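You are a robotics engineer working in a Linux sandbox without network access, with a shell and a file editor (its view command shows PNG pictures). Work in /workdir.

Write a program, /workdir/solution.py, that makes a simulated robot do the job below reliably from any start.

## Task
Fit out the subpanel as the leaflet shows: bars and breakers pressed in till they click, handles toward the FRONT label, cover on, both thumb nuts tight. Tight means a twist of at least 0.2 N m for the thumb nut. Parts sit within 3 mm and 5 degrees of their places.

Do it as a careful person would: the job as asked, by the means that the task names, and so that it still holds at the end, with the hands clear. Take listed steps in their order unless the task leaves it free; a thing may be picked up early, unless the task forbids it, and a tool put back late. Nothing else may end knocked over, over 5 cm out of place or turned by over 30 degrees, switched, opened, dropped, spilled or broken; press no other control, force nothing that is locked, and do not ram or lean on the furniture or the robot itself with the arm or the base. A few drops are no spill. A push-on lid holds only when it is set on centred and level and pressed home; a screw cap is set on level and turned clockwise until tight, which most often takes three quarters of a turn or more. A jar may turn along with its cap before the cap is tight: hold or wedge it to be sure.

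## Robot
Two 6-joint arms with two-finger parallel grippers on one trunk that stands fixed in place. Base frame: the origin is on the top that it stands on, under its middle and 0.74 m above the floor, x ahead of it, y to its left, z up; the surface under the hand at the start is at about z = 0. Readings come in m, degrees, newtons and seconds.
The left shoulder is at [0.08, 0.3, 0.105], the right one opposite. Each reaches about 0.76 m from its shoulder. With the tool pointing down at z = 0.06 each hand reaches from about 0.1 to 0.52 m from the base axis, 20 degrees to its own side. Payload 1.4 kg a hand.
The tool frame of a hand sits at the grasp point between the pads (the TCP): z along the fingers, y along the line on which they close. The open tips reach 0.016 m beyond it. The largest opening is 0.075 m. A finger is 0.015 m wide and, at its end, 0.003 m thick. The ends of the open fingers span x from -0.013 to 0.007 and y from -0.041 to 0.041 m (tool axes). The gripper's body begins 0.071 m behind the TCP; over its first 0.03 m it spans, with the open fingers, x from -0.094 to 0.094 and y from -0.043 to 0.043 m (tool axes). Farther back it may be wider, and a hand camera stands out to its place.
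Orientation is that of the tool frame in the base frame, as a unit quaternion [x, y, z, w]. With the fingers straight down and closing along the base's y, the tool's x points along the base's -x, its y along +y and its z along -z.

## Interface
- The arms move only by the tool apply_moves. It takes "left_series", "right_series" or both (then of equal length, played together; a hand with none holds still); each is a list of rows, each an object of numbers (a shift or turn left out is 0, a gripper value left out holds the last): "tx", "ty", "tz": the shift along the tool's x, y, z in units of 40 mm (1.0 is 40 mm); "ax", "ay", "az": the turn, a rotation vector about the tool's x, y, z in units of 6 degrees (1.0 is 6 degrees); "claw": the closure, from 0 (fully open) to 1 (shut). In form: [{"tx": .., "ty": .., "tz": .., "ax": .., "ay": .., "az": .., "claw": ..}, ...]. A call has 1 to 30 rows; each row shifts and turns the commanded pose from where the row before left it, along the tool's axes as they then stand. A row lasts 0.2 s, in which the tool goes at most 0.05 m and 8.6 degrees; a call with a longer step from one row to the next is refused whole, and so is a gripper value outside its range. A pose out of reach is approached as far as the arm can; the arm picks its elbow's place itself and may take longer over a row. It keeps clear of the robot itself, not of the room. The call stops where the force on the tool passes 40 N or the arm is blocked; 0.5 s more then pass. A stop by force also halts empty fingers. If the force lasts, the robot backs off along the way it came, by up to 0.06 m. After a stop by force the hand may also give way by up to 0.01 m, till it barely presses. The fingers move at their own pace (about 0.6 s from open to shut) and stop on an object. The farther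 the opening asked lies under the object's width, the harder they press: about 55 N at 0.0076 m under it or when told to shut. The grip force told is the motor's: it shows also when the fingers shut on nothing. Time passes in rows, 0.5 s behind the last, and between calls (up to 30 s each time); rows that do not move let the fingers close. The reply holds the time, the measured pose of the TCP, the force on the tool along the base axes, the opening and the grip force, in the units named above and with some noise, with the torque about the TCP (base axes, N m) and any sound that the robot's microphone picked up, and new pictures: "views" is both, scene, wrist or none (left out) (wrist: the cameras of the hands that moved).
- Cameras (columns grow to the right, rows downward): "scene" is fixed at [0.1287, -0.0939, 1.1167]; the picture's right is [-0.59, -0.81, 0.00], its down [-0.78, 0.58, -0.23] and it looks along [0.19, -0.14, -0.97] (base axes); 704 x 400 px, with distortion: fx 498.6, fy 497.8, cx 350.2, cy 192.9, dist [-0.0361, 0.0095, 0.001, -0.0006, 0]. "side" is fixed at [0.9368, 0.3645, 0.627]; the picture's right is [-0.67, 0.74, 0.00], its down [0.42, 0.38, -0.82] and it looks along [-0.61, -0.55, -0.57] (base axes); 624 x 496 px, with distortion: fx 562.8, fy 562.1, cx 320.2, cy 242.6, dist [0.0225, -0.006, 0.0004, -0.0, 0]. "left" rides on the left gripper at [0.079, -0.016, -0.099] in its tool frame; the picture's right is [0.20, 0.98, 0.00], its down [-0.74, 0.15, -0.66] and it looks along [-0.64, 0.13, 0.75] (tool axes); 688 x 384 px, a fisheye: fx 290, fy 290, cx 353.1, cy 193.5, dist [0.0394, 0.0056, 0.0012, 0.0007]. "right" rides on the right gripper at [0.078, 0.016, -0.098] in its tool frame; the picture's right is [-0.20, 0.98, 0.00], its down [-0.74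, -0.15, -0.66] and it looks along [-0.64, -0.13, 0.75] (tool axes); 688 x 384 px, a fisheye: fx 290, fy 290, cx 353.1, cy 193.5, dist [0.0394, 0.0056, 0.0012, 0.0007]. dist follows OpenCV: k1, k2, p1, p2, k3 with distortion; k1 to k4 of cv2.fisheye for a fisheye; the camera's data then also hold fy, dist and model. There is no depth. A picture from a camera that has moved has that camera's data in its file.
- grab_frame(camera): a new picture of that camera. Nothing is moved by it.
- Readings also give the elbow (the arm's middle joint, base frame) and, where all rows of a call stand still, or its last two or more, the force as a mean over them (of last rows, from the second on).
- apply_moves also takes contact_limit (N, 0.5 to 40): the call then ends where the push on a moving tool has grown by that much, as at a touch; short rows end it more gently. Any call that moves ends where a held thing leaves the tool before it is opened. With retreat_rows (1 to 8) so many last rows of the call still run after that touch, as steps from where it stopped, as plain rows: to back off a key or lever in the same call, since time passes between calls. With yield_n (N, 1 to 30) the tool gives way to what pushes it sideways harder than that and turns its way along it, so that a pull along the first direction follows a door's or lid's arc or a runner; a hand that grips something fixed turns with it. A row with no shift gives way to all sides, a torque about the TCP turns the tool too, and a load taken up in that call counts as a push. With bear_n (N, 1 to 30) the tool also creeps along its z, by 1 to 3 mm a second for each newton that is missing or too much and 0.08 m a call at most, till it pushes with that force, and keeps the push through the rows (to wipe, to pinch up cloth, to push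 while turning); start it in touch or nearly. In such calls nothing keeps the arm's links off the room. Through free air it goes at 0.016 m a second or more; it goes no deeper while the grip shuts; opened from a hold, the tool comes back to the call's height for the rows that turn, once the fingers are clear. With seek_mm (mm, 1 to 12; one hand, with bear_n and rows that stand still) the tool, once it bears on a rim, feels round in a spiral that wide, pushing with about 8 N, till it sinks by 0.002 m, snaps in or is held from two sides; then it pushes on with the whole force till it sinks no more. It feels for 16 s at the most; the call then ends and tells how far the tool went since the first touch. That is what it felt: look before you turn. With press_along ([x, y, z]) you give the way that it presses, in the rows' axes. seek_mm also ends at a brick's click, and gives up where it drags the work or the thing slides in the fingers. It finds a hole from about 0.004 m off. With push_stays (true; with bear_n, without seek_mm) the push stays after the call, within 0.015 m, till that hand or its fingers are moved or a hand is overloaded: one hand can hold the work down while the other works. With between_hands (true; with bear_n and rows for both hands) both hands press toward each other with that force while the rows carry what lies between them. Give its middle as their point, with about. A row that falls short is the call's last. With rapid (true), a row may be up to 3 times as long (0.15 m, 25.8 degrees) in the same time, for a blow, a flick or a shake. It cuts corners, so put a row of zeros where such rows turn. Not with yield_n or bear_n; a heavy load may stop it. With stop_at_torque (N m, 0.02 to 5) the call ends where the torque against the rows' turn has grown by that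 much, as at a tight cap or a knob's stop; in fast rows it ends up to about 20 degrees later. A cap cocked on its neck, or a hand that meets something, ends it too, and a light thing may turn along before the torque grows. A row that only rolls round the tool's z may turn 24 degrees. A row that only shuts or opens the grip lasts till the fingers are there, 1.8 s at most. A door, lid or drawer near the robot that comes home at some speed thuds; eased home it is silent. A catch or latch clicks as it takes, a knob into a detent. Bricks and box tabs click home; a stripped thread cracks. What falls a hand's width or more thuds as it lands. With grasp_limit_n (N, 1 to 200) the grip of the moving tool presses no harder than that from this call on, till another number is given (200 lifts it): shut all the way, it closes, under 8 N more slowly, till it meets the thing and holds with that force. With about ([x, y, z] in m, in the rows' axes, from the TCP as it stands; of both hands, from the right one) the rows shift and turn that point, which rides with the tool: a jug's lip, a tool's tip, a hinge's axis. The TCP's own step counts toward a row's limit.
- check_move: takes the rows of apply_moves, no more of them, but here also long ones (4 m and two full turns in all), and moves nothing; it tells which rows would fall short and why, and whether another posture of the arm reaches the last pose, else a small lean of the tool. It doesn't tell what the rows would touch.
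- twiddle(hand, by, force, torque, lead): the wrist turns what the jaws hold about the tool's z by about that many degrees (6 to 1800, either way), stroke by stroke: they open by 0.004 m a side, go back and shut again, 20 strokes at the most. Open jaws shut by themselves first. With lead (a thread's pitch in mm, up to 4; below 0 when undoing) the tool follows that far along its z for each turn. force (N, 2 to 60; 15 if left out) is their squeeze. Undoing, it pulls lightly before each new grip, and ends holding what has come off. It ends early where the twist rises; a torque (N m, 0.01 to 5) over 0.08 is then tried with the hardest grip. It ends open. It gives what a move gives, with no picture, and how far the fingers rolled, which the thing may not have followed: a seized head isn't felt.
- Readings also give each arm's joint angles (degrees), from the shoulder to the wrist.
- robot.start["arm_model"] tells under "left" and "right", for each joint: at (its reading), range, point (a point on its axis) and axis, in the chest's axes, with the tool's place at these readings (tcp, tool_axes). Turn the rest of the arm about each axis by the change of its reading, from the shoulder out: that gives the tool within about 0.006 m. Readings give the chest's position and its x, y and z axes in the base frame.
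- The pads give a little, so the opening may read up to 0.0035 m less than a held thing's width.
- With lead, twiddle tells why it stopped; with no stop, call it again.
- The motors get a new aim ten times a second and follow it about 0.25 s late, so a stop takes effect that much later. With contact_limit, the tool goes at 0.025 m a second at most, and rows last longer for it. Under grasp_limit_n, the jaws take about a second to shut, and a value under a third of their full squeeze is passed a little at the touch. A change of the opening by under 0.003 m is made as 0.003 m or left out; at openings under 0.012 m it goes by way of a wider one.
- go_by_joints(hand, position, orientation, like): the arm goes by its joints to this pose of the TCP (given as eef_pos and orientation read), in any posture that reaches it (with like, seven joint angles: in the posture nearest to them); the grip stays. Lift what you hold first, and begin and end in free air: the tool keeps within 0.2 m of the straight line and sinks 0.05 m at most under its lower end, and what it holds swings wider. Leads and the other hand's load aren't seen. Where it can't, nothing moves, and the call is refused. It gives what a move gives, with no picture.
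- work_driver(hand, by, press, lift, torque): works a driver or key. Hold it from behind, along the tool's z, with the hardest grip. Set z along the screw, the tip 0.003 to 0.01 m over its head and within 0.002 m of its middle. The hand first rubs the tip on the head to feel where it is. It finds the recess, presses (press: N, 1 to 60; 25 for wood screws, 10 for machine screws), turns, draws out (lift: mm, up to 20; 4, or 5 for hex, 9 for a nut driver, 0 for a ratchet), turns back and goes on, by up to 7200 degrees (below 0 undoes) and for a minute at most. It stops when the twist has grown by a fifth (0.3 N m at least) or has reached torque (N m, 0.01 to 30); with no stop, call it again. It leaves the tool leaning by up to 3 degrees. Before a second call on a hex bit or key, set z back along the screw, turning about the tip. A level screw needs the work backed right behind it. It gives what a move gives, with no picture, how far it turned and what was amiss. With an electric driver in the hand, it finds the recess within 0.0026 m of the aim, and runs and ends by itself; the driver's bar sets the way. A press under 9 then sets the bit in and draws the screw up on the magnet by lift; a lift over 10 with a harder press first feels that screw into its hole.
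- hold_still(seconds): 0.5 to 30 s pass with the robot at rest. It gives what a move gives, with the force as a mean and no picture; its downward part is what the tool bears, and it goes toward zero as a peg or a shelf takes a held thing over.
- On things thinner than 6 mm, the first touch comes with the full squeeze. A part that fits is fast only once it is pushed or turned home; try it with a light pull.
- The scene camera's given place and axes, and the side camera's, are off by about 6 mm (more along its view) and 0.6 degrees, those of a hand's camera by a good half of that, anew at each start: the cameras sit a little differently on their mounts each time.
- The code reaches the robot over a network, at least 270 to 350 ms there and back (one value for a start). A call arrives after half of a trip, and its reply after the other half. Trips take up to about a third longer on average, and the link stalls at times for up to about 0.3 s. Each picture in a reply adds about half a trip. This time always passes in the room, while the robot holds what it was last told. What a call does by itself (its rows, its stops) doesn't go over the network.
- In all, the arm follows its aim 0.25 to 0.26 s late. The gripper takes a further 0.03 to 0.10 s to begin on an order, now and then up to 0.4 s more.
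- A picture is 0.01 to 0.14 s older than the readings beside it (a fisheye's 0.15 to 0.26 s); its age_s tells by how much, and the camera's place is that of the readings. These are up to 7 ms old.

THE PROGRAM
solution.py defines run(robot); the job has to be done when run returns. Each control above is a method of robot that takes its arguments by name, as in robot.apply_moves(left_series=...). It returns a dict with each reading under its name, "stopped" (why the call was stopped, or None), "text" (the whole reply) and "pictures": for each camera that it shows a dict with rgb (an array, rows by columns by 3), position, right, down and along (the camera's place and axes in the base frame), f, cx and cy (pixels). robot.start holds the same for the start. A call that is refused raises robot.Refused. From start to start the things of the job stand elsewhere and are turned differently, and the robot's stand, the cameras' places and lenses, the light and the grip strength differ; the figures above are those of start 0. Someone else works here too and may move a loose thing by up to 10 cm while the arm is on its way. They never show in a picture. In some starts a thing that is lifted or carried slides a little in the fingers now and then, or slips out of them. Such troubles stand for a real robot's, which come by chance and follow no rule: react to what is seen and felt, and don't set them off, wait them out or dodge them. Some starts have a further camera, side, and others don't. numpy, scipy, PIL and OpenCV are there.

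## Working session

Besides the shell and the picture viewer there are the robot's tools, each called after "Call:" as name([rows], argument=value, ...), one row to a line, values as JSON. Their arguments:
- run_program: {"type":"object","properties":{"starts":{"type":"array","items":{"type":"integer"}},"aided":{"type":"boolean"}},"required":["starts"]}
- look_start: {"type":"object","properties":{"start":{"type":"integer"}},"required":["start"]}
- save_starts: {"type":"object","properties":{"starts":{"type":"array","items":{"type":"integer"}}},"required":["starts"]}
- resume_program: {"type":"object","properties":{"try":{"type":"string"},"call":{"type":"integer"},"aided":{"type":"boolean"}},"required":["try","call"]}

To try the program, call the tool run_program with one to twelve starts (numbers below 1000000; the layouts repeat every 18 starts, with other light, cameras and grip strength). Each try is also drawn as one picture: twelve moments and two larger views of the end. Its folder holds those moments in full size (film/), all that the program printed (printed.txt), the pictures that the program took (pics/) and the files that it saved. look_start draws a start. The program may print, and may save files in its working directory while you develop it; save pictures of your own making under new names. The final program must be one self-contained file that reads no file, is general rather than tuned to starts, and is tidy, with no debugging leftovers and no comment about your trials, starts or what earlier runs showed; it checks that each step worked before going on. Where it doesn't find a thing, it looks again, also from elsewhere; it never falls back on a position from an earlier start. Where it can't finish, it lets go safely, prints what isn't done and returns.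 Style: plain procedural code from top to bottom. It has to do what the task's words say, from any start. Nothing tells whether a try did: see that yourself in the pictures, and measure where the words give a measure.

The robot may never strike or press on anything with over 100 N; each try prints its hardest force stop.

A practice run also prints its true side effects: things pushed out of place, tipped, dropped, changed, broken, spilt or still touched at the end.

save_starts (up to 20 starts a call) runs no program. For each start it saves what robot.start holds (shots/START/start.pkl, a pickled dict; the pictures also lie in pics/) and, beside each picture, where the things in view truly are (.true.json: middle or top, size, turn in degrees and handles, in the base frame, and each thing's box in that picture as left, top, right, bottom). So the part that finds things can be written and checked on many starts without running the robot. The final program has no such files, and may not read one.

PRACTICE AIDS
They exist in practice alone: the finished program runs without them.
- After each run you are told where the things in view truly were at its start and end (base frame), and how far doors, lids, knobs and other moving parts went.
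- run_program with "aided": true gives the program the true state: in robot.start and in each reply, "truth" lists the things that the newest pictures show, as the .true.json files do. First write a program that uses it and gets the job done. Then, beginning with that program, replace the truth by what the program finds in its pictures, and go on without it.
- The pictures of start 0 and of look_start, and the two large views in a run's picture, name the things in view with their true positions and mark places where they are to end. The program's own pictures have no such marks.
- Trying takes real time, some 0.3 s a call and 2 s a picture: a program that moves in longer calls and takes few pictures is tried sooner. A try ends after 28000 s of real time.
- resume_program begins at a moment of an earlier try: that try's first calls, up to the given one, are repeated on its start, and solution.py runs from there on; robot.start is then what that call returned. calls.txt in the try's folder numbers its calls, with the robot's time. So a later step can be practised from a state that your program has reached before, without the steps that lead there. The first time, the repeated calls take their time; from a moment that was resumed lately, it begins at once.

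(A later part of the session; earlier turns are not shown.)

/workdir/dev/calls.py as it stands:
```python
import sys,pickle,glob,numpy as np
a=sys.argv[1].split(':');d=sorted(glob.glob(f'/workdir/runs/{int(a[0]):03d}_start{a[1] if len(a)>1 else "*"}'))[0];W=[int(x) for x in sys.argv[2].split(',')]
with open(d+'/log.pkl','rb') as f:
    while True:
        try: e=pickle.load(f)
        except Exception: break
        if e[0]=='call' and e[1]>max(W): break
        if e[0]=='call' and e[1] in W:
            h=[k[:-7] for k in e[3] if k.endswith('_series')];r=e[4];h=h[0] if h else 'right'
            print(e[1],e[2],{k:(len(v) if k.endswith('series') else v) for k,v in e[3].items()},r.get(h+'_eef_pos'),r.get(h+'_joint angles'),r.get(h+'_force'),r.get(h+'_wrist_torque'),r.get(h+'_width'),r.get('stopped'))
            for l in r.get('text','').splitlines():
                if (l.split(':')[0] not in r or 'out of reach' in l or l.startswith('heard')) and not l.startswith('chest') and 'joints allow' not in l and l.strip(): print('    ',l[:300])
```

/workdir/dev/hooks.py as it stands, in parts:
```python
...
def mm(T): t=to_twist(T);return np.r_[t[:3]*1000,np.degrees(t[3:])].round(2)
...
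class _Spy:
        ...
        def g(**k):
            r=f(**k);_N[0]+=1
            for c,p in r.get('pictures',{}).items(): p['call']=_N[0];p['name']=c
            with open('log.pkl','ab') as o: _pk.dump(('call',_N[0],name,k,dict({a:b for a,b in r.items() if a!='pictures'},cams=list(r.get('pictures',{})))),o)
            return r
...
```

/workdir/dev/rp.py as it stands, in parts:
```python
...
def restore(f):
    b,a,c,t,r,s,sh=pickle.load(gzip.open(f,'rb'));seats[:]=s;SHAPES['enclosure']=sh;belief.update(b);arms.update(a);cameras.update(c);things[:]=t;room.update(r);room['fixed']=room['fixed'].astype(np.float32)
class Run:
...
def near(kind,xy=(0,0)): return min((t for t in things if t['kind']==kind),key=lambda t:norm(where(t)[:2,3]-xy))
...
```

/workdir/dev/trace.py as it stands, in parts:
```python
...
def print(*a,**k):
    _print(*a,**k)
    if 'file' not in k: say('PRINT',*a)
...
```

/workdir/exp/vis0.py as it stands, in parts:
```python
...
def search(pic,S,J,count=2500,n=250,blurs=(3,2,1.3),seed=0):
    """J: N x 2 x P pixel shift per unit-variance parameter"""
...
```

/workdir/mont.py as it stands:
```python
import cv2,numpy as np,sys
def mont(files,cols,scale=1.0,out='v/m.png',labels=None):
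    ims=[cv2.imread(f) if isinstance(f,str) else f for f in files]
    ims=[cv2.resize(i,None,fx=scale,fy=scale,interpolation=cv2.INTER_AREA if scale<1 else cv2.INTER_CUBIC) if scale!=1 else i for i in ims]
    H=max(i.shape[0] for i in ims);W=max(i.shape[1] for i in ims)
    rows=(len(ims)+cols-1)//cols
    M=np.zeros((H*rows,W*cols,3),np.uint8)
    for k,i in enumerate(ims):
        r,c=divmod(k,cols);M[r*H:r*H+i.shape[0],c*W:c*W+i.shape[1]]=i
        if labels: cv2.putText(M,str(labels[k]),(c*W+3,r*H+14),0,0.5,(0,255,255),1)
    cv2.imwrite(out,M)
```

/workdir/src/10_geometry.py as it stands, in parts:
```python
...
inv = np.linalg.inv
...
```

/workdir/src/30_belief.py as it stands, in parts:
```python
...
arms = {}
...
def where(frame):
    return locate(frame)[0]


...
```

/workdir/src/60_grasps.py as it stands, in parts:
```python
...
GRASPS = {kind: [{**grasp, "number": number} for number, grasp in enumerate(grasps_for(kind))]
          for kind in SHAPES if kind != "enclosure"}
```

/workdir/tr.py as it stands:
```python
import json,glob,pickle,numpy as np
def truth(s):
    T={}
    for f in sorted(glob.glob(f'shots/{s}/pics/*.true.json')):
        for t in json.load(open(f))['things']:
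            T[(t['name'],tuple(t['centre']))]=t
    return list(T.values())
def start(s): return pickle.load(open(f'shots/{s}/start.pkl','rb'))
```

```bash
cd /workdir; cat dev/rp.py dev/lib.py exp/bars.py; ls runs/023* runs/023*/* | head -60
```

```text
exec(open('/workdir/dev/lg.py').read().split("if __name__")[0])
import gzip
def restore(f):
    b,a,c,t,r,s,sh=pickle.load(gzip.open(f,'rb'));seats[:]=s;SHAPES['enclosure']=sh;belief.update(b);arms.update(a);cameras.update(c);things[:]=t;room.update(r);room['fixed']=room['fixed'].astype(np.float32)
class Run:
    def __init__(s,spec,upto=1e9): s.d=rundir(*spec.split(':'));s.L=readlog(s.d,upto);s.M=picmap(s.d,s.L);s.C={e[1]:e for e in s.L if e[0]=='call'}
    def goto(s,cp): restore(f'{s.d}/cp_{cp}.pkl');s.n=cp
    def upto(s,n):
        for k in range(s.n+1,n+1):
            if 'left_eef_pos' in s.C[k][4]: take_readings(s.C[k][4])
        s.n=n
        return next((load(f) for f in s.M.get(n,{}).values()),None)
def near(kind,xy=(0,0)): return min((t for t in things if t['kind']==kind),key=lambda t:norm(where(t)[:2,3]-xy))
def sig(f): return (np.sqrt(np.diag(f))*np.r_[[1000]*3,[57.3]*3]).round(2)
import sys,glob,json,pickle,time,os
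sys.path.insert(0,'/workdir')
for _f in sorted(glob.glob('/workdir/src/*.py')): exec(compile(open(_f).read(),_f,'exec'))
np.set_printoptions(precision=3,suppress=True,linewidth=170)
from mont import mont
from tr import truth,start
def load(f):
    p=json.load(open(f[:-4]+'.json'));p['rgb']=cv2.imread(f)[...,::-1].copy();p['file']=f;return p
def mm(T): t=to_twist(T);return np.r_[t[:3]*1000,np.degrees(t[3:])].round(2)
def kind_of(t):
    n=t['name']
    return n.split()[0] if 'breaker' in n or 'bar' in n else 'enclosure' if 'enclosure' in n else 'cover' if 'cover' in n else 'nut' if 'nut' in n else None
def tpose(t,flip=0):
    R=spin(Z,t['yaw'])
    if t['tilt']>45: R=R@(spin(X,90 if flip else -90) if 'bar' in t['name'] else spin(Y,90 if flip else -90))
    return shift(*t['centre'])@R@shift(z=-t['size'][2]/2)
def draw(pic,fits,z=2,box=None,gam=.6):
    im=cv2.resize((255*(pic['rgb'][...,::-1]/255.)**gam).astype(np.uint8),None,fx=z,fy=z,interpolation=cv2.INTER_CUBIC)
    for f in fits:
        if not f: continue
        P=project(pic,transform(f['pose'],f['edges']['points']))
        for q,a in zip((P+.5)*z-.5,f['agreed']): cv2.circle(im,(int(q[0]*16),int(q[1]*16)),9 if z<3 else 14,((0,255,255) if f.get('good',1) else (255,255,0)) if a>.4 else (255,0,255),-1,cv2.LINE_AA,4)
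    return im if box is None else im[int(box[1]*z):int(box[3]*z),int(box[0]*z):int(box[2]*z)]
import re,glob,sys,ast
for d in [d for r in sys.argv[1:] for d in sorted(glob.glob(f'/workdir/runs/{int(r):03d}_start*'))]:
    L=open(d+'/trace.txt').read().splitlines();cur=None;g=''
    for i,l in enumerate(L):
        if x:=re.search(r'== (brass|silver) st\d .*\] (\w)\w+ (g\S+)',l): g=x[1][:2]+' '+x[2]+' '+x[3]
        if x:=re.search(r'goal [01] in hand (.*)',l): ih=ast.literal_eval(x[1])
        if re.search(r'bear \[-?0.0, -?0.0, -3.0\]',l):
            B=[re.search(r'bear (\[.*?\]) F (\[.*?\]) off (\[.*?\])',m) for m in L[i:i+8]];B=[[ast.literal_eval(b[k]) for k in (1,2,3)] for b in B if b][:6]
            ok=[k for k,m in enumerate(L[i:i+13]) if 'snap' in m]
            pre=ast.literal_eval(re.search(r'off (\[.*\])',L[i-1])[1]) if ' off ' in L[i-1] else None
            print(d[-10:],l.split()[0],g,'end',B[2][0][0],'ih',ih[0],ih[2],ih[4],'pre',pre and pre[:3],'x',[b[2][0] for b in B],'y',[b[2][1] for b in B],'z',[b[2][2] for b in B],'OK%d'%ok[0] if ok else 'FAIL')
runs/023_start19/calls.txt
runs/023_start19/cp_0.pkl
runs/023_start19/cp_101.pkl
runs/023_start19/cp_104.pkl
runs/023_start19/cp_107.pkl
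runs/023_start19/cp_136.pkl
runs/023_start19/cp_145.pkl
runs/023_start19/cp_167.pkl
runs/023_start19/cp_175.pkl
runs/023_start19/cp_191.pkl
runs/023_start19/cp_194.pkl
runs/023_start19/cp_197.pkl
runs/023_start19/cp_198.pkl
runs/023_start19/cp_201.pkl
runs/023_start19/cp_235.pkl
runs/023_start19/cp_238.pkl
runs/023_start19/cp_246.pkl
runs/023_start19/cp_255.pkl
runs/023_start19/cp_275.pkl
runs/023_start19/cp_283.pkl
runs/023_start19/cp_293.pkl
runs/023_start19/cp_296.pkl
runs/023_start19/cp_298.pkl
runs/023_start19/cp_305.pkl
runs/023_start19/cp_308.pkl
runs/023_start19/cp_310.pkl
runs/023_start19/cp_318.pkl
runs/023_start19/cp_326.pkl
runs/023_start19/cp_339.pkl
runs/023_start19/cp_348.pkl
runs/023_start19/cp_363.pkl
runs/023_start19/cp_372.pkl
runs/023_start19/cp_388.pkl
runs/023_start19/cp_396.pkl
runs/023_start19/cp_404.pkl
runs/023_start19/cp_413.pkl
runs/023_start19/cp_429.pkl
runs/023_start19/cp_438.pkl
runs/023_start19/cp_447.pkl
runs/023_start19/cp_455.pkl
runs/023_start19/cp_473.pkl
runs/023_start19/cp_483.pkl
runs/023_start19/cp_491.pkl
runs/023_start19/cp_503.pkl
runs/023_start19/cp_519.pkl
runs/023_start19/cp_522.pkl
runs/023_start19/cp_539.pkl
runs/023_start19/cp_547.pkl
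runs/023_start19/cp_555.pkl
runs/023_start19/cp_564.pkl
runs/023_start19/cp_572.pkl
runs/023_start19/cp_580.pkl
runs/023_start19/cp_595.pkl
runs/023_start19/cp_597.pkl
runs/023_start19/cp_600.pkl
runs/023_start19/cp_612.pkl
runs/023_start19/cp_620.pkl
runs/023_start19/cp_632.pkl
runs/023_start19/cp_648.pkl
runs/023_start19/cp_656.pkl
```

View /workdir/start0/pics/000_scene.png

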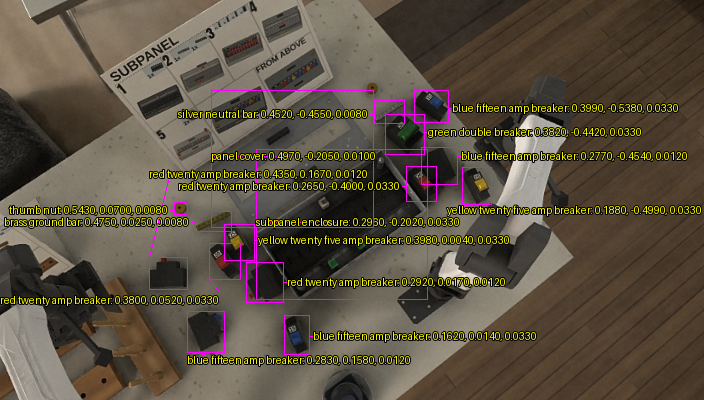

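```bash
cd /workdir; python exp/bars.py 17 18 19 20 21 22 23 | sed 's/, / /g' | cut -c1-230; sed -n 1,60p runs/023_start19/calls.txt | cut -c1-150 | tail -5
```

```text
56 293.0 s apply_moves
57 299.9 s apply_moves
58 301.2 s apply_moves
59 302.2 s apply_moves
60 315.7 s apply_movesTraceback (most recent call last):
  File "/workdir/exp/bars.py", line 3, in <module>
    L=open(d+'/trace.txt').read().splitlines();cur=None;g=''
      ~~~~^^^^^^^^^^^^^^^^
FileNotFoundError: [Errno 2] No such file or directory: '/workdir/runs/017_start1/trace.txt'
```

```bash
cd /workdir; python exp/bars.py 22 23 | sed 's/, / /g' | cut -c1-250
```

```text
022_start0 [83] br r g6/0 end -2.2 ih -0.4 -0.6 -0.3 pre [0.0 -0.7 1.2] x [-0.6 0.3 -2.2 -2.0 -2.0 -3.8] y [0.4 -0.9 -0.6 -0.8 -0.3 -0.4] z [1.7 1.0 0.9 2.2 2.4 1.6] OK4
022_start0 [111] si r g2/6 end 2.2 ih 0.1 -1.5 0.4 pre [0.6 0.1 -0.2] x [1.6 1.1 0.6 2.5 2.4 1.7] y [-2.1 -1.3 -1.6 -0.9 -1.6 -0.0] z [-2.1 -1.0 -1.0 -0.0 -0.6 -0.8] OK4
22_start15 [125] br l g21/6 end -2.2 ih 2.0 -1.3 0.3 pre [0.1 0.5 1.7] x [2.8 2.8 0.1 0.6 1.7 1.0] y [-0.8 -2.4 -2.5 -4.6 -3.8 0.5] z [-1.6 -0.6 -1.8 2.4 -0.8 -4.0] OK5
23_start19 [158] si r g6/0 end 2.2 ih 0.3 -1.2 0.1 pre [-0.4 0.5 0.6] x [-2.1 -1.3 -3.5 0.4 -0.2 -2.4] y [-2.6 -1.9 -2.1 -1.8 -2.8 -1.4] z [-1.3 0.1 0.1 0.9 2.1 0.4] OK5
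23_start19 [182] br r g0/0 end 2.2 ih -4.3 -1.9 0.3 pre [-0.5 -0.1 1.2] x [2.0 2.0 -1.6 -1.2 -0.6 0.5] y [-1.4 -2.0 -1.4 -1.2 -0.2 1.6] z [-1.5 0.3 0.0 2.5 6.5 4.9] FAIL
23_start19 [226] br r g0/0 end 2.2 ih -4.1 -2.4 -1.0 pre None x [1.0 -5.6 -13.9 -9.8 -2.5 3.2] y [17.8 -64.1 -63.5 -66.6 -60.1 -41.5] z [10.8 25.6 27.8 31.4 24.3 10.6] FAIL
23_start19 [265] br r g7/0 end -2.2 ih 0.5 2.0 -2.0 pre [-0.9 -0.2 0.5] x [-1.4 -0.6 1.4 1.8 1.6 0.2] y [0.5 -1.4 -0.6 -0.1 -0.8 0.1] z [3.0 1.2 2.0 2.5 3.6 0.7] OK6
23_start21 [66] br l g0/0 end -2.2 ih 0.8 0.0 0.1 pre [-0.7 -0.7 0.9] x [2.6 2.5 -1.1 -2.6 -0.5 0.5] y [1.6 1.5 1.1 2.1 1.0 -0.7] z [-2.4 -1.0 -0.7 1.8 0.8 -0.8] OK5
23_start21 [192] si r g1/0 end 2.2 ih -3.4 0.9 -2.9 pre [1.1 -0.2 0.1] x [0.3 -0.3 18.6 17.7 10.3 6.7] y [-2.5 -3.7 -19.6 -19.5 -18.2 -14.2] z [0.7 2.7 -0.4 -2.6 -6.6 -8.1] FAIL
23_start21 [211] si r g1/0 end 2.2 ih -1.6 -1.3 -2.1 pre [0.2 -0.3 -0.0] x [0.3 -0.7 10.1 17.1 8.6 5.5] y [-1.6 -1.1 -11.0 -19.1 -18.4 -14.2] z [0.6 2.2 2.5 -3.8 -7.6 -8.7] FAIL
23_start21 [273] si r g16/0 end 2.2 ih -3.2 0.6 -0.7 pre [-0.3 -0.7 0.9] x [1.0 1.1 2.1 -1.3 -0.9 0.6] y [0.7 1.8 2.0 1.5 2.1 0.2] z [0.7 0.2 1.1 -0.0 0.2 -0.8] OK6
23_start23 [69] br r g3/0 end -2.2 ih -0.6 0.7 0.6 pre [0.8 -0.1 -0.3] x [-2.8 -2.4 -2.2 0.9 0.2 -0.9] y [-0.6 -2.3 -1.9 -2.1 -1.7 0.2] z [0.3 -0.2 0.1 1.7 1.5 -0.6] OK5
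23_start23 [121] si r g4/6 end -2.2 ih -2.1 -1.2 -0.7 pre [0.3 -0.6 -0.7] x [-0.5 -0.8 -2.2 2.5 1.5 -0.3] y [1.8 1.0 1.4 3.3 3.0 1.6] z [2.0 3.6 3.5 4.6 5.0 3.9] FAIL
23_start23 [140] si r g4/6 end -2.2 ih -0.8 -4.2 1.2 pre [-0.1 -0.9 0.4] x [-0.1 0.2 -1.2 2.2 1.1 -0.1] y [2.3 1.7 2.2 2.3 2.3 0.9] z [2.8 3.9 3.7 4.6 3.3 2.7] FAIL
23_start23 [159] si r g4/6 end -2.2 ih -0.6 -4.5 0.9 pre [0.5 -0.4 -1.1] x [-0.8 -0.7 -0.9 -0.6 -1.5 -2.2] y [1.7 1.6 1.6 1.7 0.9 -0.4] z [-1.0 0.3 0.1 2.9 6.0 5.0] FAIL
23_start23 [178] si r g4/6 end -2.2 ih -0.4 -4.5 -0.2 pre [-0.2 0.3 -0.1] x [-1.3 -1.7 -1.4 0.1 -1.1 -1.7] y [2.2 1.8 2.3 2.3 1.4 -0.0] z [-1.3 0.1 -0.1 2.2 5.6 4.9] FAIL
23_start23 [197] si r g4/6 end -2.2 ih -0.6 -4.3 -0.0 pre [-0.4 -0.8 -0.6] x [-0.1 -0.6 -1.2 0.3 -0.8 -2.0] y [1.9 2.0 1.6 1.5 0.6 -0.9] z [-1.3 -0.2 0.1 2.4 5.7 5.0] FAIL
23_start23 [216] si r g4/6 end -2.2 ih -0.6 -4.4 0.0 pre [-0.0 0.0 0.8] x [-0.7 -0.4 -1.0 0.6 -0.5 -1.4] y [1.9 1.4 1.5 1.6 1.0 -0.5] z [-1.6 0.0 -0.0 2.0 5.3 4.7] FAIL
23_start23 [235] si r g4/6 end -2.2 ih -0.7 -4.3 0.1 pre [0.2 -0.2 -0.0] x [-1.2 -1.3 -1.8 0.4 -1.1 -1.8] y [2.2 2.1 2.0 2.0 1.1 -0.4] z [-1.4 -0.1 -0.3 2.3 5.5 5.0] FAIL
23_start23 [254] si r g4/6 end -2.2 ih -0.7 -4.3 0.2 pre [-0.0 -0.1 -0.6] x [-1.0 -1.2 0.0 0.4 -0.8 -1.6] y [2.2 2.0 1.8 1.9 1.2 -0.2] z [-1.4 0.1 -0.3 2.0 5.6 4.7] FAIL
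23_start23 [273] si r g4/6 end -2.2 ih -0.8 -4.3 0.2 pre [0.5 -0.6 -1.8] x [-0.7 -0.7 -0.5 1.1 -0.2 -1.7] y [2.3 2.4 2.2 2.1 1.0 -0.4] z [-1.7 -0.1 -0.3 2.1 5.7 4.6] FAIL
23_start23 [292] si r g4/6 end -2.2 ih -0.8 -4.2 0.2 pre [-0.1 -0.1 0.8] x [-0.4 -0.5 -1.6 0.2 -0.4 -1.8] y [1.8 1.6 1.5 1.7 0.8 -0.7] z [-1.4 0.1 -0.3 2.3 5.5 4.5] FAIL
23_start23 [311] si r g4/6 end -2.2 ih -0.8 -4.2 0.3 pre [0.4 -0.0 0.2] x [-0.4 -0.4 -1.8 0.4 -0.8 -2.0] y [1.9 1.5 1.9 1.6 0.9 -0.8] z [-1.4 -0.6 -0.6 2.2 5.2 4.5] FAIL
23_start23 [330] si r g4/6 end -2.2 ih -0.9 -4.2 0.3 pre [-0.2 -1.0 -1.0] x [-1.4 -1.4 -0.3 0.5 -0.4 -2.4] y [2.2 1.6 1.6 1.8 1.1 -0.4] z [-1.8 -0.1 -0.3 1.6 5.0 4.2] FAIL
23_start23 [352] si r g4/6 end 2.2 ih -1.6 -4.6 4.0 pre [-0.2 -0.7 0.6] x [0.1 0.1 -0.2 1.1 -0.5 -1.5] y [-2.4 -1.4 -1.8 -2.4 -1.5 0.1] z [-2.0 -0.7 -0.4 0.0 0.4 -0.2] OK4
23_start24 [131] br l g19/0 end -2.2 ih -2.3 -2.1 -0.7 pre [-0.6 -1.3 -0.3] x [1.6 0.7 1.3 2.2 1.7 1.1] y [0.4 -1.5 -1.8 -3.8 -3.2 0.4] z [-0.4 -1.0 -1.4 2.2 0.4 -1.7] OK5
23_start24 [337] si r g2/0 end -2.2 ih -3.7 4.7 -3.0 pre [0.2 -0.1 -0.7] x [-0.3 -0.1 -0.8 0.2 -2.1 -1.8] y [1.3 1.3 0.2 0.6 0.7 0.0] z [-0.3 0.9 1.2 5.0 7.7 5.6] FAIL
23_start24 [356] si r g2/0 end -2.2 ih -1.9 0.7 3.0 pre [-0.6 -0.7 -0.7] x [-1.0 -0.9 -0.6 -0.0 -1.9 -2.0] y [0.8 0.5 -0.1 -0.1 0.2 -0.8] z [-0.6 1.0 0.9 4.0 6.5 5.4] FAIL
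23_start24 [375] si r g2/0 end -2.2 ih -3.4 1.5 6.5 pre [0.4 -0.7 -0.6] x [-1.5 -0.4 -2.4 3.0 3.3 1.9] y [2.2 1.6 1.0 5.2 6.0 4.9] z [2.8 4.3 4.4 7.3 5.3 4.4] FAIL
23_start24 [394] si r g2/0 end -2.2 ih -3.5 1.6 6.2 pre [-0.9 -0.6 0.1] x [-0.4 0.6 -0.8 5.3 5.5 3.9] y [1.8 1.3 1.3 5.1 5.9 5.1] z [2.9 4.0 4.2 6.2 5.4 4.4] FAIL
23_start24 [416] si r g2/0 end -2.2 ih -5.7 4.3 6.0 pre [0.5 -0.0 0.8] x [-1.6 -0.9 -1.2 3.9 4.3 2.6] y [1.8 0.8 1.6 4.5 5.2 4.0] z [3.0 4.3 4.3 7.2 6.0 5.0] FAIL
23_start24 [455] si r g0/0 end -2.2 ih -1.1 1.8 -3.4 pre [-0.1 0.6 0.0] x [4.4 2.1 -2.9 -3.1 3.2 11.0] y [-6.1 -12.8 -23.2 -29.0 -22.0 -15.6] z [-1.5 0.6 -1.8 -1.2 -7.3 -11.0] FAIL
```

```bash
cd /workdir; for s in 19 21 23 24; do grep -n "pop" runs/023_start$s/trace.txt | cut -c1-80; done; grep -c snap runs/023*/trace.txt; grep -h -B1 -A1 "heard: snap" runs/023*/trace.txt runs/022*/trace.txt | grep bear | sed 's/, / /g' | cut -c1-130 | head -70
```

```text
373:[518]   >> heard: pop
351:[485]   >> heard: pop
357:[489]   >> heard: pop
371:[504]   >> heard: pop, pop, pop
454:[501]   >> heard: pop
459:[504]   >> heard: pop
runs/023_start19/trace.txt:12
runs/023_start21/trace.txt:12
runs/023_start23/trace.txt:11
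runs/023_start24/trace.txt:1
[162]   bear [1.1 -2.2 -5.0] F [0.3 -0.2 5.3] off [-0.2 -2.8 2.1 -0.5 0.1 -0.1]
[163]   bear [0 0 -12] F [1.3 0.6 14.6] off [-2.4 -1.4 0.4 -0.2 0.4 0.1]
[270]   bear [0 0 -12] F [-0.1 -3.5 14.0] off [0.2 0.1 0.7 0.2 -0.5 -0.4]
[271]   bear [0 0 -22] F [2.8 -1.8 16.3] off [-1.8 -0.1 -3.2 0.4 0.3 -0.7]
[334]   bear [0 0 -12] F [1.1 -0.5 10.7] off [-1.2 -1.0 -0.5 -0.1 0.1 0.2]
[335]   bear [0 0 -22] F [-1.6 2.1 16.8] off [-2.0 -3.2 -3.5 -0.9 0.4 0.0]
[358]   bear [0 0 -22] F [0.6 0.7 19.3] off [-1.2 -0.9 -1.3 -0.2 0.1 0.1]
[359]   bear [0 0 -30] F [-1.5 2.9 22.3] off [-1.5 -1.1 -2.8 -0.4 0.1 0.0]
[383]   bear [0 0 -12] F [0.2 -0.7 10.9] off [0.6 -1.6 -0.1 -0.3 -0.3 -0.1]
[384]   bear [0 0 -22] F [0.8 0.3 17.9] off [1.4 -2.8 -2.0 -1.0 -0.0 -0.1]
[424]   bear [0 0 -37] F [0.0 -0.9 27.5] off [-0.5 -3.5 -6.0 -1.0 0.5 0.0]
[425]   bear [0 0 -48] F [-2.3 -0.9 37.6] off [0.0 -4.4 -7.6 -1.4 0.5 0.0]
[468]   bear [0 0 -30] F [-0.2 -0.4 22.3] off [1.6 -1.2 -2.2 -0.5 -0.4 0.0]
[469]   bear [0 0 -37] F [-1.4 -2.4 27.3] off [1.2 -3.9 -5.2 -1.0 -0.5 0.2]
[516]   bear [0 0 -30] F [0.7 0.6 22.8] off [-1.8 -2.2 -2.9 -0.7 0.3 0.1]
[517]   bear [0 0 -37] F [-1.8 0.5 25.6] off [-1.2 -3.9 -5.0 -1.1 0.3 -0.0]
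[534]   bear [0 0 -22] F [-0.5 0.1 19.9] off [-2.2 -1.2 -1.6 -0.5 0.2 0.1]
[535]   bear [0 0 -30] F [2.1 -0.9 23.0] off [-1.4 -3.4 -4.4 -0.8 0.0 0.2]
[590]   bear [0 0 -30] F [-0.3 -0.8 23.4] off [-0.3 -2.2 -2.7 -0.6 0.2 0.1]
[591]   bear [0 0 -37] F [-1.7 -0.9 29.5] off [-1.6 -4.1 -5.0 -1.2 0.5 0.2]
[643]   bear [0 0 -12] F [0.4 -0.1 11.1] off [-1.5 -0.3 -0.3 0.2 0.4 0.0]
[644]   bear [0 0 -22] F [-1.7 -0.8 14.9] off [-1.9 -1.8 -3.2 -0.6 0.3 0.0]
[769]   bear [0 0 -12] F [0.5 2.1 12.0] off [0.2 -0.0 1.8 -0.2 0.0 -0.9]
[770]   bear [0 0 -22] F [-0.9 0.6 19.0] off [0.4 -0.2 -0.2 -0.2 -0.1 -0.4]
[70]   bear [-1.1 2.2 -5.0] F [-1.0 -0.4 3.7] off [-0.5 1.0 0.8 0.1 0.3 0.1]
[71]   bear [0 0 -12] F [1.5 -2.8 11.1] off [0.5 -0.7 -0.8 0.0 -0.2 0.1]
[278]   bear [0 0 -12] F [-0.3 1.0 10.3] off [0.6 0.2 -0.8 0.1 -0.0 0.2]
[279]   bear [0 0 -22] F [-0.5 2.4 20.2] off [2.0 0.1 -3.1 0.2 -0.5 0.1]
[305]   bear [0 0 -12] F [0.7 -0.4 11.8] off [-0.6 -0.7 -0.3 -0.3 0.2 -0.1]
[306]   bear [0 0 -22] F [-0.7 -0.3 18.4] off [-1.5 -1.4 -1.9 -0.4 0.2 -0.2]
[335]   bear [0 0 -30] F [1.0 0.5 24.3] off [-0.2 -3.2 -2.9 -0.8 -0.2 -0.1]
[336]   bear [0 0 -37] F [1.4 1.1 29.4] off [0.5 -4.4 -7.0 -1.2 -0.6 0.1]
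[359]   bear [0 0 -12] F [1.0 0.7 12.8] off [-0.3 -1.2 0.4 -0.2 0.0 0.2]
[360]   bear [0 0 -22] F [-0.4 1.7 20.4] off [-0.6 -1.2 -1.5 -0.2 0.1 -0.0]
[388]   bear [0 0 -22] F [0.1 -0.4 18.5] off [1.0 -0.6 -1.9 -0.3 -0.4 0.2]
[389]   bear [0 0 -30] F [0.6 -2.2 24.4] off [1.5 -1.3 -3.7 -0.6 -0.3 0.2]
[412]   bear [0 0 -30] F [0.8 0.7 25.5] off [0.7 -1.9 -3.1 -0.6 0.2 -0.2]
[413]   bear [0 0 -37] F [2.5 -3.2 32.1] off [-1.0 -3.6 -8.8 -1.1 0.8 -0.2]
[436]   bear [0 0 -12] F [-0.6 0.6 9.0] off [0.7 -0.6 -1.3 -0.0 -0.5 0.0]
[437]   bear [0 0 -22] F [-0.1 -1.8 20.4] off [1.7 -1.3 -3.3 -0.4 -0.4 -0.1]
[483]   bear [0 0 -22] F [0.0 -0.4 18.0] off [-0.8 -2.2 -0.7 -0.5 0.0 -0.1]
[484]   bear [0 0 -30] F [1.2 1.6 25.9] off [0.0 -3.5 -3.3 -0.7 0.1 -0.1]
[585]   bear [0 0 -30] F [0.9 -0.4 24.5] off [-0.9 -3.3 -2.9 -0.5 -0.2 -0.1]
[586]   bear [0 0 -37] F [0.0 -2.6 26.3] off [-0.7 -3.8 -5.7 -1.0 -0.6 -0.0]
[626]   bear [0 0 -12] F [0.6 1.5 10.8] off [-1.6 -1.1 -0.7 -0.3 0.1 -0.2]
[627]   bear [0 0 -22] F [-0.5 -0.9 17.8] off [-2.1 -2.0 -2.8 -0.4 -0.3 -0.2]
[673]   bear [0 0 -22] F [0.0 0.7 15.6] off [1.1 -1.2 -2.5 -0.4 -0.1 -0.0]
[674]   bear [0 0 -30] F [-2.4 0.0 22.7] off [1.4 -1.1 -4.1 -0.5 0.1 0.1]
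[73]   bear [-1.1 2.2 -5.0] F [-1.3 -0.6 3.1] off [0.2 -1.7 1.5 -0.5 0.2 0.0]
[74]   bear [0 0 -12] F [0.4 1.0 12.0] off [-0.9 0.2 -0.6 0.2 0.1 -0.2]
[355]   bear [2.2 -2.2 -3.0] F [1.6 0.0 4.0] off [1.1 -2.4 0.0 -0.6 0.2 -0.1]
[356]   bear [1.1 -2.2 -5.0] F [1.2 2.1 4.6] off [-0.5 -1.5 0.4 -0.2 -0.1 0.1]
[381]   bear [0 0 -22] F [0.7 -0.6 17.3] off [-1.0 -1.3 -1.8 -0.4 0.1 0.0]
[382]   bear [0 0 -30] F [0.8 1.2 22.6] off [-1.1 -1.9 -3.5 -0.5 0.1 0.1]
[403]   bear [0 0 -22] F [0.0 -0.5 18.3] off [1.6 -1.8 -1.1 -0.3 -0.2 -0.0]
[404]   bear [0 0 -30] F [0.2 -1.0 22.9] off [2.3 -2.4 -3.0 -0.3 -0.2 -0.0]
[428]   bear [0 0 -22] F [0.3 -0.8 19.3] off [2.6 -2.2 -2.1 -0.9 -0.7 0.1]
[429]   bear [0 0 -30] F [1.4 0.8 23.7] off [3.8 -6.3 -6.4 -1.4 -0.9 0.3]
[455]   bear [0 0 -12] F [-0.6 0.9 12.1] off [-0.6 -1.1 -0.8 -0.2 0.2 0.0]
[456]   bear [0 0 -22] F [0.3 0.7 17.3] off [-1.2 -2.6 -2.0 -0.4 0.4 -0.2]
[476]   bear [0 0 -12] F [1.9 0.7 9.5] off [-0.9 -0.3 -1.3 0.0 -0.1 0.2]
[477]   bear [0 0 -22] F [-0.2 1.7 15.3] off [-1.8 -0.5 -2.7 -0.1 0.0 0.2]
[499]   bear [0 0 -30] F [0.9 0.0 24.6] off [1.2 -2.8 -2.4 -0.7 -0.2 -0.1]
[500]   bear [0 0 -37] F [2.8 -0.1 27.2] off [1.1 -4.9 -6.0 -1.3 -0.2 -0.2]
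[514]   bear [0 0 -22] F [-1.0 0.6 18.4] off [2.0 -1.7 -1.5 -0.4 -0.5 -0.1]
[515]   bear [0 0 -30] F [1.9 -0.2 22.3] off [2.7 -3.6 -4.6 -0.9 -0.6 -0.1]
[571]   bear [0 0 -12] F [1.1 -0.9 13.0] off [-1.1 -0.2 2.1 -0.3 0.2 0.1]
[572]   bear [0 0 -22] F [1.8 -0.9 17.6] off [-1.8 -1.6 -2.4 -0.6 0.4 0.4]
[711]   bear [0 0 -12] F [-1.7 0.2 10.4] off [-1.2 -0.5 -1.0 -0.2 0.2 0.1]
[712]   bear [0 0 -22] F [-0.6 2.5 16.9] off [-1.4 -2.0 -2.3 -0.6 0.3 0.0]
```

```bash
cd /workdir; python dev/tv.py 23:21 470-505 look; echo; python dev/tv.py 23:23 490-512 look; echo; python dev/tv.py 23:19 510-522 look; python dev/calls.py 23:21 483,484,485,486 | cut -c1-250
```

```text
[472] off [1.3 -1.5 -0.9 -0.2 -0.4 0.1]
[475] off [1 -1.2 0.9 -0.3 -0.2 0]
[477] off [1 -1 0.5 -0.3 -0.2 0]
[480] off [0.5 -0.6 0.8 -0.1 0.1 0]
[482] bear [0 0 -12] F [-0.5 0.1 9.6] off [-0.3 -1.6 0.2 -0.2 0.2 0.2]
[483] bear [0 0 -22] F [0 -0.4 18.0] off [-0.8 -2.2 -0.7 -0.5 0 -0.1]
[484] >> heard: snap
[484] bear [0 0 -30] F [1.2 1.6 25.9] off [0 -3.5 -3.3 -0.7 0.1 -0.1]
[485] >> heard: pop
[485] bear [0 0 -6] F [0.5 1.4 1.8] off [-0.6 -1 -0.2 -0.2 0.1 -0.1]
[486] bear [0 0 -37] F [1.9 2.2 30.9] off [0.5 -4.2 -6 -1.1 -0.3 -0.1]
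[487] bear [0 0 -48] F [1.3 1.1 38.0] off [0.1 -4.7 -6.8 -1.2 -0.3 -0.2]
[487] PRINT Setback: the yellow part did not click in
[487] == draw back
[489] >> heard: pop
[490] goal 6 in hand [0.4 0 0.2 0.3 -0.2 0.2]
[494] off [0.4 0.9 5.7 0.2 0.2 0.0]
[496] off [27.3 7.2 33.1 3.3 -2.5 -0.5]
[498] >> stopped in row 9 (right hand): the force on the tool passed its limit at 40 N (the readings are from after the stop); the commanded pose is n
[499] off [52.1 0.3 0.2 1 -16.4 -1.0]
[503] off [45.6 0.2 -7.5 1.5 -10.9 -2.3]
[504] >> heard: pop pop pop

[493] off [-1.1 0.3 0.4 -0.1 0.4 -0.2]
[495] off [-0.6 -0.4 -0.8 -0.4 0.2 0.2]
[497] bear [0 0 -12] F [-1.2 0.6 11.7] off [0.8 -1 -0.6 -0.2 -0.3 -0.1]
[498] bear [0 0 -22] F [0.4 0.6 17.6] off [1.3 -1.4 -1.1 -0.3 -0.3 -0.1]
[499] bear [0 0 -30] F [0.9 0 24.6] off [1.2 -2.8 -2.4 -0.7 -0.2 -0.1]
[500] >> heard: snap
[500] bear [0 0 -37] F [2.8 -0.1 27.2] off [1.1 -4.9 -6 -1.3 -0.2 -0.2]
[501] >> heard: pop
[501] bear [0 0 -6] F [0.2 0.4 0.9] off [1.1 -1 -0.9 -0.2 -0.2 -0.2]
[502] bear [0 0 -48] F [-0.2 -0.6 38.0] off [1.6 -5.4 -6.9 -1.5 -0.3 -0.1]
[502] PRINT Setback: the yellow part did not click in
[502] == draw back
[504] >> heard: pop
[505] goal 6 in hand [1.7 -0.2 -0.5 0.1 0.2 0.2]
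[509] off [-0.6 -1 -0.5 -0.3 0.3 0.1]
[511] off [-0.6 0.3 0.5 0 0.2 0]

[510] off [0.4 -0.5 0.8 0.1 0.1 0.0]
[512] off [0.5 -0.1 -0.1 -0.4 -0.1 -0.1]
[514] bear [0 0 -12] F [0.7 -0.4 11.2] off [-1.4 -0.4 -0.4 -0.2 0.4 -0.1]
[515] bear [0 0 -22] F [0.5 0.2 19.5] off [-1.7 -1.2 -1.1 -0.3 0.4 0.1]
[516] bear [0 0 -30] F [0.7 0.6 22.8] off [-1.8 -2.2 -2.9 -0.7 0.3 0.1]
[517] >> heard: snap
[517] bear [0 0 -37] F [-1.8 0.5 25.6] off [-1.2 -3.9 -5 -1.1 0.3 0]
[518] >> heard: pop
[518] bear [0 0 -6] F [-0.1 -0.3 2.7] off [-1.4 0.1 0.4 0 0.2 -0.1]
[519] >> stopped in row 17 (right hand): the force on the tool passed its limit at 40 N (the readings are from after the stop); the commanded pose is 
[519] bear [0 0 -48] F [0.6 -0.2 5.5] off [-0.6 -0.2 0.1 0.2 0.2 0.0]
[519] PRINT Setback: the red part did not click in
[519] == draw back
[522] goal 4 in hand [0.5 -0.1 0.8 0.2 0.2 0.2]
483 apply_moves {'right_series': 7} [0.2484, -0.121, 0.0676] [50.1, 3.9, 0.0, 113.6, 60.0, 91.2, -36.7] [0.0, -0.4, 18.0] [0.1, -0.1, 0.01] 0.0436 None
484 apply_moves {'right_series': 6} [0.2471, -0.1217, 0.0649] [50.1, 3.8, 0.0, 114.3, 59.5, 91.0, -36.7] [1.2, 1.6, 25.9] [-0.19, 0.22, -0.1] 0.0436 None
     heard: snap
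485 apply_moves {'right_series': 12} [0.2492, -0.1213, 0.0684] [50.1, 3.7, 0.0, 113.6, 59.9, 91.5, -36.7] [0.5, 1.4, 1.8] [-0.36, 0.25, -0.04] 0.0436 None
     heard: pop
486 apply_moves {'right_series': 14} [0.2466, -0.1218, 0.062] [50.1, 4.4, 0.0, 114.3, 59.4, 90.9, -36.7] [1.9, 2.2, 30.9] [-0.26, 0.17, -0.08] 0.0436 None
```

```bash
cd /workdir; python dev/tv.py 23 | cut -c1-1900; grep -n -B7 "did not get round" runs/023_start19/trace.txt | sed 's/, / /g' | cut -c1-140 | head -30
```

```text
023_start19 |0 SURVEY 101:real 510 |101 si0R LOST silver [ 417. -646.    0.] !104:silver is not seen |107 SURVEY 136:real 658 |136 si0R >1 |167 br0R >0 !191:brass did not click in >0 !194:no clear way was found >t0 !198:arm did not get to where it was se >0 !235:brass did not click in >t0 |246 br0R >0 |275 gr0R >2 LOST enclosure [ 244. -338.   -0.] !293:enclosure is not seen |296 SURVEY 298:real 1056 >2 LOST enclosure [ 244. -339.   -0.] !305:enclosure is not seen |308 SURVEY 310:real 1101 >t0 |318 bl0R >8 |339 gr0R >2 |363 bl0R/6 >12 |388 re0R >t0 |404 re0R >11 |429 bl0R >t0 |447 bl0R >7 |473 re0L >t0 |491 re0R >3 518:pop !519:red did not click in >4 |539 ye2R >t2 |555 ye2R >t0 |572 ye0R >10 |595 re2R !597:a breaker is not of colour, or not |600 bl0L/6 >t0 |620 bl0R >5 |648 ye2R >t2 |664 ye2R !666:a breaker is not of colour, or not |669 re2R !674:fingers did not get round |677 re2R !682:fingers did not get round |685 re2R !690:fingers did not get round |693 re0R/18 !699:fingers did not get round |702 ye2R >t2 |718 ye2L !726:fingers did not get round |729 ye2L >t0 |746 ye0R >6 |774 re2R !779:fingers did not get round |782 re2R !787:fingers did not get round |790 re0R/18 !796:fingers did not get round |799 re2R >t2 |816 re2R >t0 |832 re0R >9 CAP END real 2404 cpu 351 t 2259

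023_start21 |0 SURVEY 50:real 224 |50 br0L >0 |75 nu0L >t0 !92:no that is due is found within rea |95 SURVEY 113:real 425 |113 si1R >t4 |131 si4R >t0 |148 si0R LOST silver [ 482. -278.   -0.] !151:silver is not seen |154 SURVEY 169:real 568 |169 si0R >1 !201:silver did not click in >1 !220:silver did not click in >1 !226:silver is not seen >t0 |237 si0R LOST silver [ 480. -279.    4.] !240:silver is not seen |243 SURVEY 254:real 793 |254 si0R >1 |283 re0R >9 |310 bl0R >8 |340 bl0R >12 |364 re0L >3 |393 re0L >4 |417 bl0L >5 |441 ye0L >t0 |457 ye0R >10 485:pop !487:yellow did not click in 489:pop >6 504:pop, pop, pop !512:yellow did not click in >t0 LOST yellow [ 217. -264.    0.] !524:yellow is not seen |527 SURVEY 543:real 1572 |543 re0R >t0 |560 re0R >11 |590 bl0R >t0 |606 bl0R >7 |631 gr0R >t0 |647 gr0L >2 |678 ye2R >t2 |697 ye2R !702:fingers did not get round |705 ye2R !710:fingers did not get round |713 ye2R !718:fingers did not get round |721 ye2R !726:fingers did not get round |729 ye2R !734:fingers did not get round |737 ye2R !742:fingers did not get round |745 ye2R !750:fingers did not get round |753 ye2R !758:fingers did not get round |761 ye2R !766:fingers did not get round |769 ye2R >t2 |785 ye2R !790:fingers did not get round |793 ye2R !798:fingers did not get round |801 ye2R !806:fingers did not get round !810:Not done: yellow, yellow, cover, n END real 2188 cpu 239 t 1952

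023_start23 |0 SURVEY 50:real 242 |50 br0R >0 !78:no that is due is found within rea |81 SURVEY 103:real 448 |103 si0R/6 >1 !130:silver did not click in >1 !149:silver did not click in >1 !168:silver did not click in >1 !187:silver did not click in >1 !206:silver did not click in >1 !225:silver did not click in >1 !244:silver did not click in >1 !263:silver did not click in >1 !282:silver did not click in >1 !301:silver did not click in >1 !320:silver did not click in >1 !339:silver did not click in >1 |361 re0R >3 |386 bl0R >12 |408 re0R >4 |433 re0R >11 |460 bl0R >5 |481 ye0R >10 501:pop !502:yellow did not click in 504:pop >6 |519 bl0R >7 !551:blue did not click in >8 |576 bl0R >7 !602:something is in way of blue >7 !626:something is in way of blue >7 !653:something is in way of blue >7 !677:something is in way of blue >t0 |689 ye0R >10 |716 re0R >t0 |732 re0R >9 LOST red [352.  -9. 118.] !741:a has slipped out of fingers |744 SURVEY 753:real 2268 |753 gr2R !758:fingers did not get round |761 bl0R >7 !784:something is in way of blue >7 CAP END real 2402 cpu 237 t 1799

023_start24 |0 SURVEY 112:real 460 |112 br0L >0 |140 si2R/12 >t2 !159:no that is due is found within rea |162 SURVEY 188:real 701 !188:no that is due is found within rea |188 SURVEY 195:real 727 !195:no that is due is found within rea |195 SURVEY 254:real 990 |254 si2R !254:no clear way was found |254 si2L >t2 !272:no that is due is found within rea |275 SURVEY 315:real 1211 |315 si0R >1 !346:silver did not click in >1 !365:silver did not click in >1 !384:silver did not click in >1 !403:silver did not click in >1 !425:silver did not click in >t0 |436 si0R >1 !464:silver did not click in !478:Not done: silver, green, red, red, END real 1638 cpu 327 t 1553

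475-[664] == yellow st2 [ 224 -622] right g26/0 cost 2.1 real 1986 cpu 304 t 1821
476-[666]   look yel 0.85/1.7/976
477-[666] PRINT Setback: a breaker is not of the colour or not the way round that it seemed
478-[666] == draw back
479-[669] == red st2 [ 224 -622] right g28/0 cost 2.4 real 1996 cpu 306 t 1835
480-[671]   look red 0.87/1.1/915
481-[673]   look red 0.86/0.6/938
482:[674] PRINT Setback: the fingers did not get round the part
483-[674] == draw back
484-[677] == red st2 [ 223 -623] right g26/0 cost 3.3 real 2010 cpu 308 t 1850
485-[679]   look red 0.86/1.8/933
486-[681]   look red 0.89/1.1/955
487:[682] PRINT Setback: the fingers did not get round the part
488-[682] == draw back
489-[685] == red st2 [ 223 -623] right g28/0 cost 3.6 real 2023 cpu 310 t 1866
490-[687]   look red 0.85/2.4/922
491-[689]   look red 0.83/1.0/925
492:[690] PRINT Setback: the fingers did not get round the part
493-[690] == draw back
494-[693] == red st0 [282  35] right g17/18 cost 4.1 real 2037 cpu 313 t 1882
495-[696]   look red 0.70/1.5/838
496-[698]   look red 0.66/1.1/942
497:[699] PRINT Setback: the fingers did not get round the part
--
504-[710]   look yel 0.85/3.2/660
505-[710]  goal table st2 [ 364 -118] in hand [0.1 -0.5 -1.7 -0.4 -0.2 1.2]
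506-[712]   look yel 0.84/2.1/656
507-[718]   look yel 0.87/1.1/584
508-[718] == yellow st2 [ 362 -119] left g24/0 cost 2.4 real 2088 cpu 319 t 1936
509-[723]   look yel 0.76/3.1/1011
```

```bash
cd /workdir; cat > exp/d2.py <<'E'
exec(open('/workdir/dev/rp.py').read())
import re
for spec,cases in (('23:19',[(669,674),(677,682),(693,699),(718,726),(774,779)]),('23:21',[(697,702),(705,710),(785,790)]),('23:23',[(753,758)])):
    R=Run(spec);T=open(R.d+'/trace.txt').read()
    for cp,n in cases:
        m=re.search(r'\[%d\] == (\w+) st\d \[ *(-?\d+) +(-?\d+)\] (\w+) g(\d+)/(\d+)'%cp,T)
        restore(f'{R.d}/cp_{n}.pkl');arm=arms[m[4]];part=near(m[1],np.array([int(m[2]),int(m[3])])/1000);g=GRASPS[m[1]][int(m[5])]
        print(spec,n,m[1],'g',m[5],m[6],'open',round(g['opening'],4),'w',arm['width'],'g in part',mm(g['pose']),'tool off',mm(inv(where(part)@g['pose'])@where(arm)),'tcp z',round(where(arm)[2,3],4),'F',R.C[n][4][m[4]+'_force'],'q',arm['joints'].round(),'sag',arm['sag'].round(1))
E
OMP_NUM_THREADS=1 python exp/d2.py | sed 's/  */ /g'
```

```text
23:19 674 red g 28 0 open 0.061 w 0.0605 g in part [ 7.86 0. 56.01 -0. -125. -0. ] tool off [-10.46 0.82 -12.22 -0.48 -1.01 -0.33] tcp z 0.0357 F [3.6, 1.3, 11.5] q [-45. 20. 103. 57. -37. 93.] sag [ 0.1 -0.9 -1.2 0.9 0.5 0.3]
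23:19 682 red g 26 0 open 0.061 w 0.0605 g in part [ 7.13 0. 56.92 -0. -132. -0. ] tool off [-10.55 0.96 -9.17 -0.31 -1.28 -0.28] tcp z 0.0328 F [2.0, 1.2, 6.7] q [-42. 22. 102. 59. -44. 97.] sag [ 0.3 -0.7 -1.8 1.6 -0.2 0.2]
23:19 699 red g 17 18 open 0.061 w 0.0605 g in part [ 1.49 -0. 58.97 179.32 -0. -15.69] tool off [ -2.05 -1.36 -9.63 -18.86 -0.15 0.11] tcp z 0.0687 F [1.8, 2.1, 6.7] q [50. 30. 80. 60. 20. -8.] sag [ 0.2 0. -1.6 1.5 -1. -0.4]
23:19 726 yellow g 24 0 open 0.061 w 0.0626 g in part [ 6.42 0. 57.63 -0. -138. -0. ] tool off [-10.15 1.28 -7.95 -0.26 -0.84 0.17] tcp z 0.0312 F [1.5, 0.0, 4.2] q [-37. 48. 64. 60. -51. 78.] sag [-0.6 -0. 1.4 -0.8 -0. -0.2]
23:19 779 red g 26 0 open 0.061 w 0.0605 g in part [ 7.13 0. 56.92 -0. -132. -0. ] tool off [-12.41 1.58 -7.62 -0.69 -2.13 -0.39] tcp z 0.0328 F [3.7, 2.2, 9.3] q [-42. 22. 104. 57. -45. 95.] sag [-0.1 -1. -1.4 1. -0. -0.2]
23:21 702 yellow g 26 0 open 0.061 w 0.0606 g in part [ 7.13 0. 56.92 -0. -132. -0. ] tool off [-27.09 -3.23 1.06 0.83 -5.1 -0.82] tcp z 0.0365 F [-2.3, 0.6, 5.8] q [ -7. -26. 155. 1. 3. -9.] sag [-2.7 -2.9 -3. 4.1 0.3 -3.1]
23:21 710 yellow g 24 0 open 0.061 w 0.0606 g in part [ 6.42 0. 57.63 -0. -138. -0. ] tool off [-22.69 -0.65 0.79 0. -3.82 -0.09] tcp z 0.035 F [-1.7, -1.2, 4.6] q [ -6. -23. 157. -9. 3. -7.] sag [-2.4 -3.5 -3.2 5. 0.5 -2.7]
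23:21 790 yellow g 26 0 open 0.061 w 0.0606 g in part [ 7.13 0. 56.92 -0. -132. -0. ] tool off [-26.67 -2.97 0.06 1.01 -4.84 -0.43] tcp z 0.037 F [-3.2, 0.6, 7.5] q [ -6. -26. 155. 1. 2. -7.] sag [-3.1 -3.1 -2.8 4.3 0.5 -3.3]
23:23 758 green g 24 0 open 0.061 w 0.0608 g in part [ 6.42 0. 57.63 -0. -138. -0. ] tool off [ 7.24 -2.14 2.57 0.19 0.81 -0.79] tcp z 0.0234 F [0.2, -0.7, 1.2] q [-19. 16. 116. 23. -43. 55.] sag [-0.1 0.8 0.2 -0.2 0.8 0.1]
```

```bash
cd /workdir; python dev/tv.py 23:21 678-712 | cut -c1-120; python dev/calls.py 23:21 698,700,702 | cut -c1-260; ls runs/023_start21/film | head -20
```

```text
[678] look gre 0.89/0.5/716 enc 0.59/1.1/3387
[678] off [0.2 -0.1 -1.5 -0.1 0 -0.2]
[678] == yellow st2 [ 267 -378] right g58/0 cost 4.4 real 1922 cpu 205 t 1677
[683] look yel 0.93/2.3/598
[685] look yel 0.87/1.1/691
[686] down [-1.1 -1.2 1.3 -0.4 -0.2 -0.3]
[687] width 0.0556
[689] look yel 0.76/1.9/644
[689] goal table st2 [ 363 -340] in hand [1.2 0 -2.8 1.6 0 0.7]
[691] look yel 0.84/1.2/643
[697] look yel 0.91/0.6/613
[697] == yellow st2 [ 363 -338] right g26/0 cost 2.9 real 1963 cpu 209 t 1722
[699] look yel 0.86/2.5/946
[701] look yel 0.83/2.1/995
[702] PRINT Setback: the fingers did not get round the part
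[702] == draw back
[705] == yellow st2 [ 364 -338] right g24/0 cost 3.2 real 1979 cpu 211 t 1740
[707] look yel 0.87/5.2/886
[709] look yel 0.91/4.2/1055
[710] PRINT Setback: the fingers did not get round the part
[710] == draw back
698 apply_moves {'right_series': 17, 'grasp_limit_n': 200} [0.3202, -0.329, 0.0632] [-6.0, -31.8, 0.0, 150.3, 17.1, 88.6, -7.3] [0.9, -1.1, 1.4] [-0.01, 0.03, 0.02] 0.0606 None
700 apply_moves {'right_series': 4} [0.3285, -0.3317, 0.0448] [-6.5, -27.5, 0.0, 152.8, 10.1, 88.4, -7.4] [-0.1, 0.5, 1.8] [0.0, 0.03, -0.04] 0.0606 None
702 apply_moves {'right_series': 6} [0.3457, -0.3321, 0.0439] [-7.0, -25.8, 0.0, 155.4, 0.6, 86.7, -8.9] [-2.3, 0.6, 5.8] [-0.15, -0.06, -0.11] 0.0604 Nonels: cannot access 'runs/023_start21/film': No such file or directory
```

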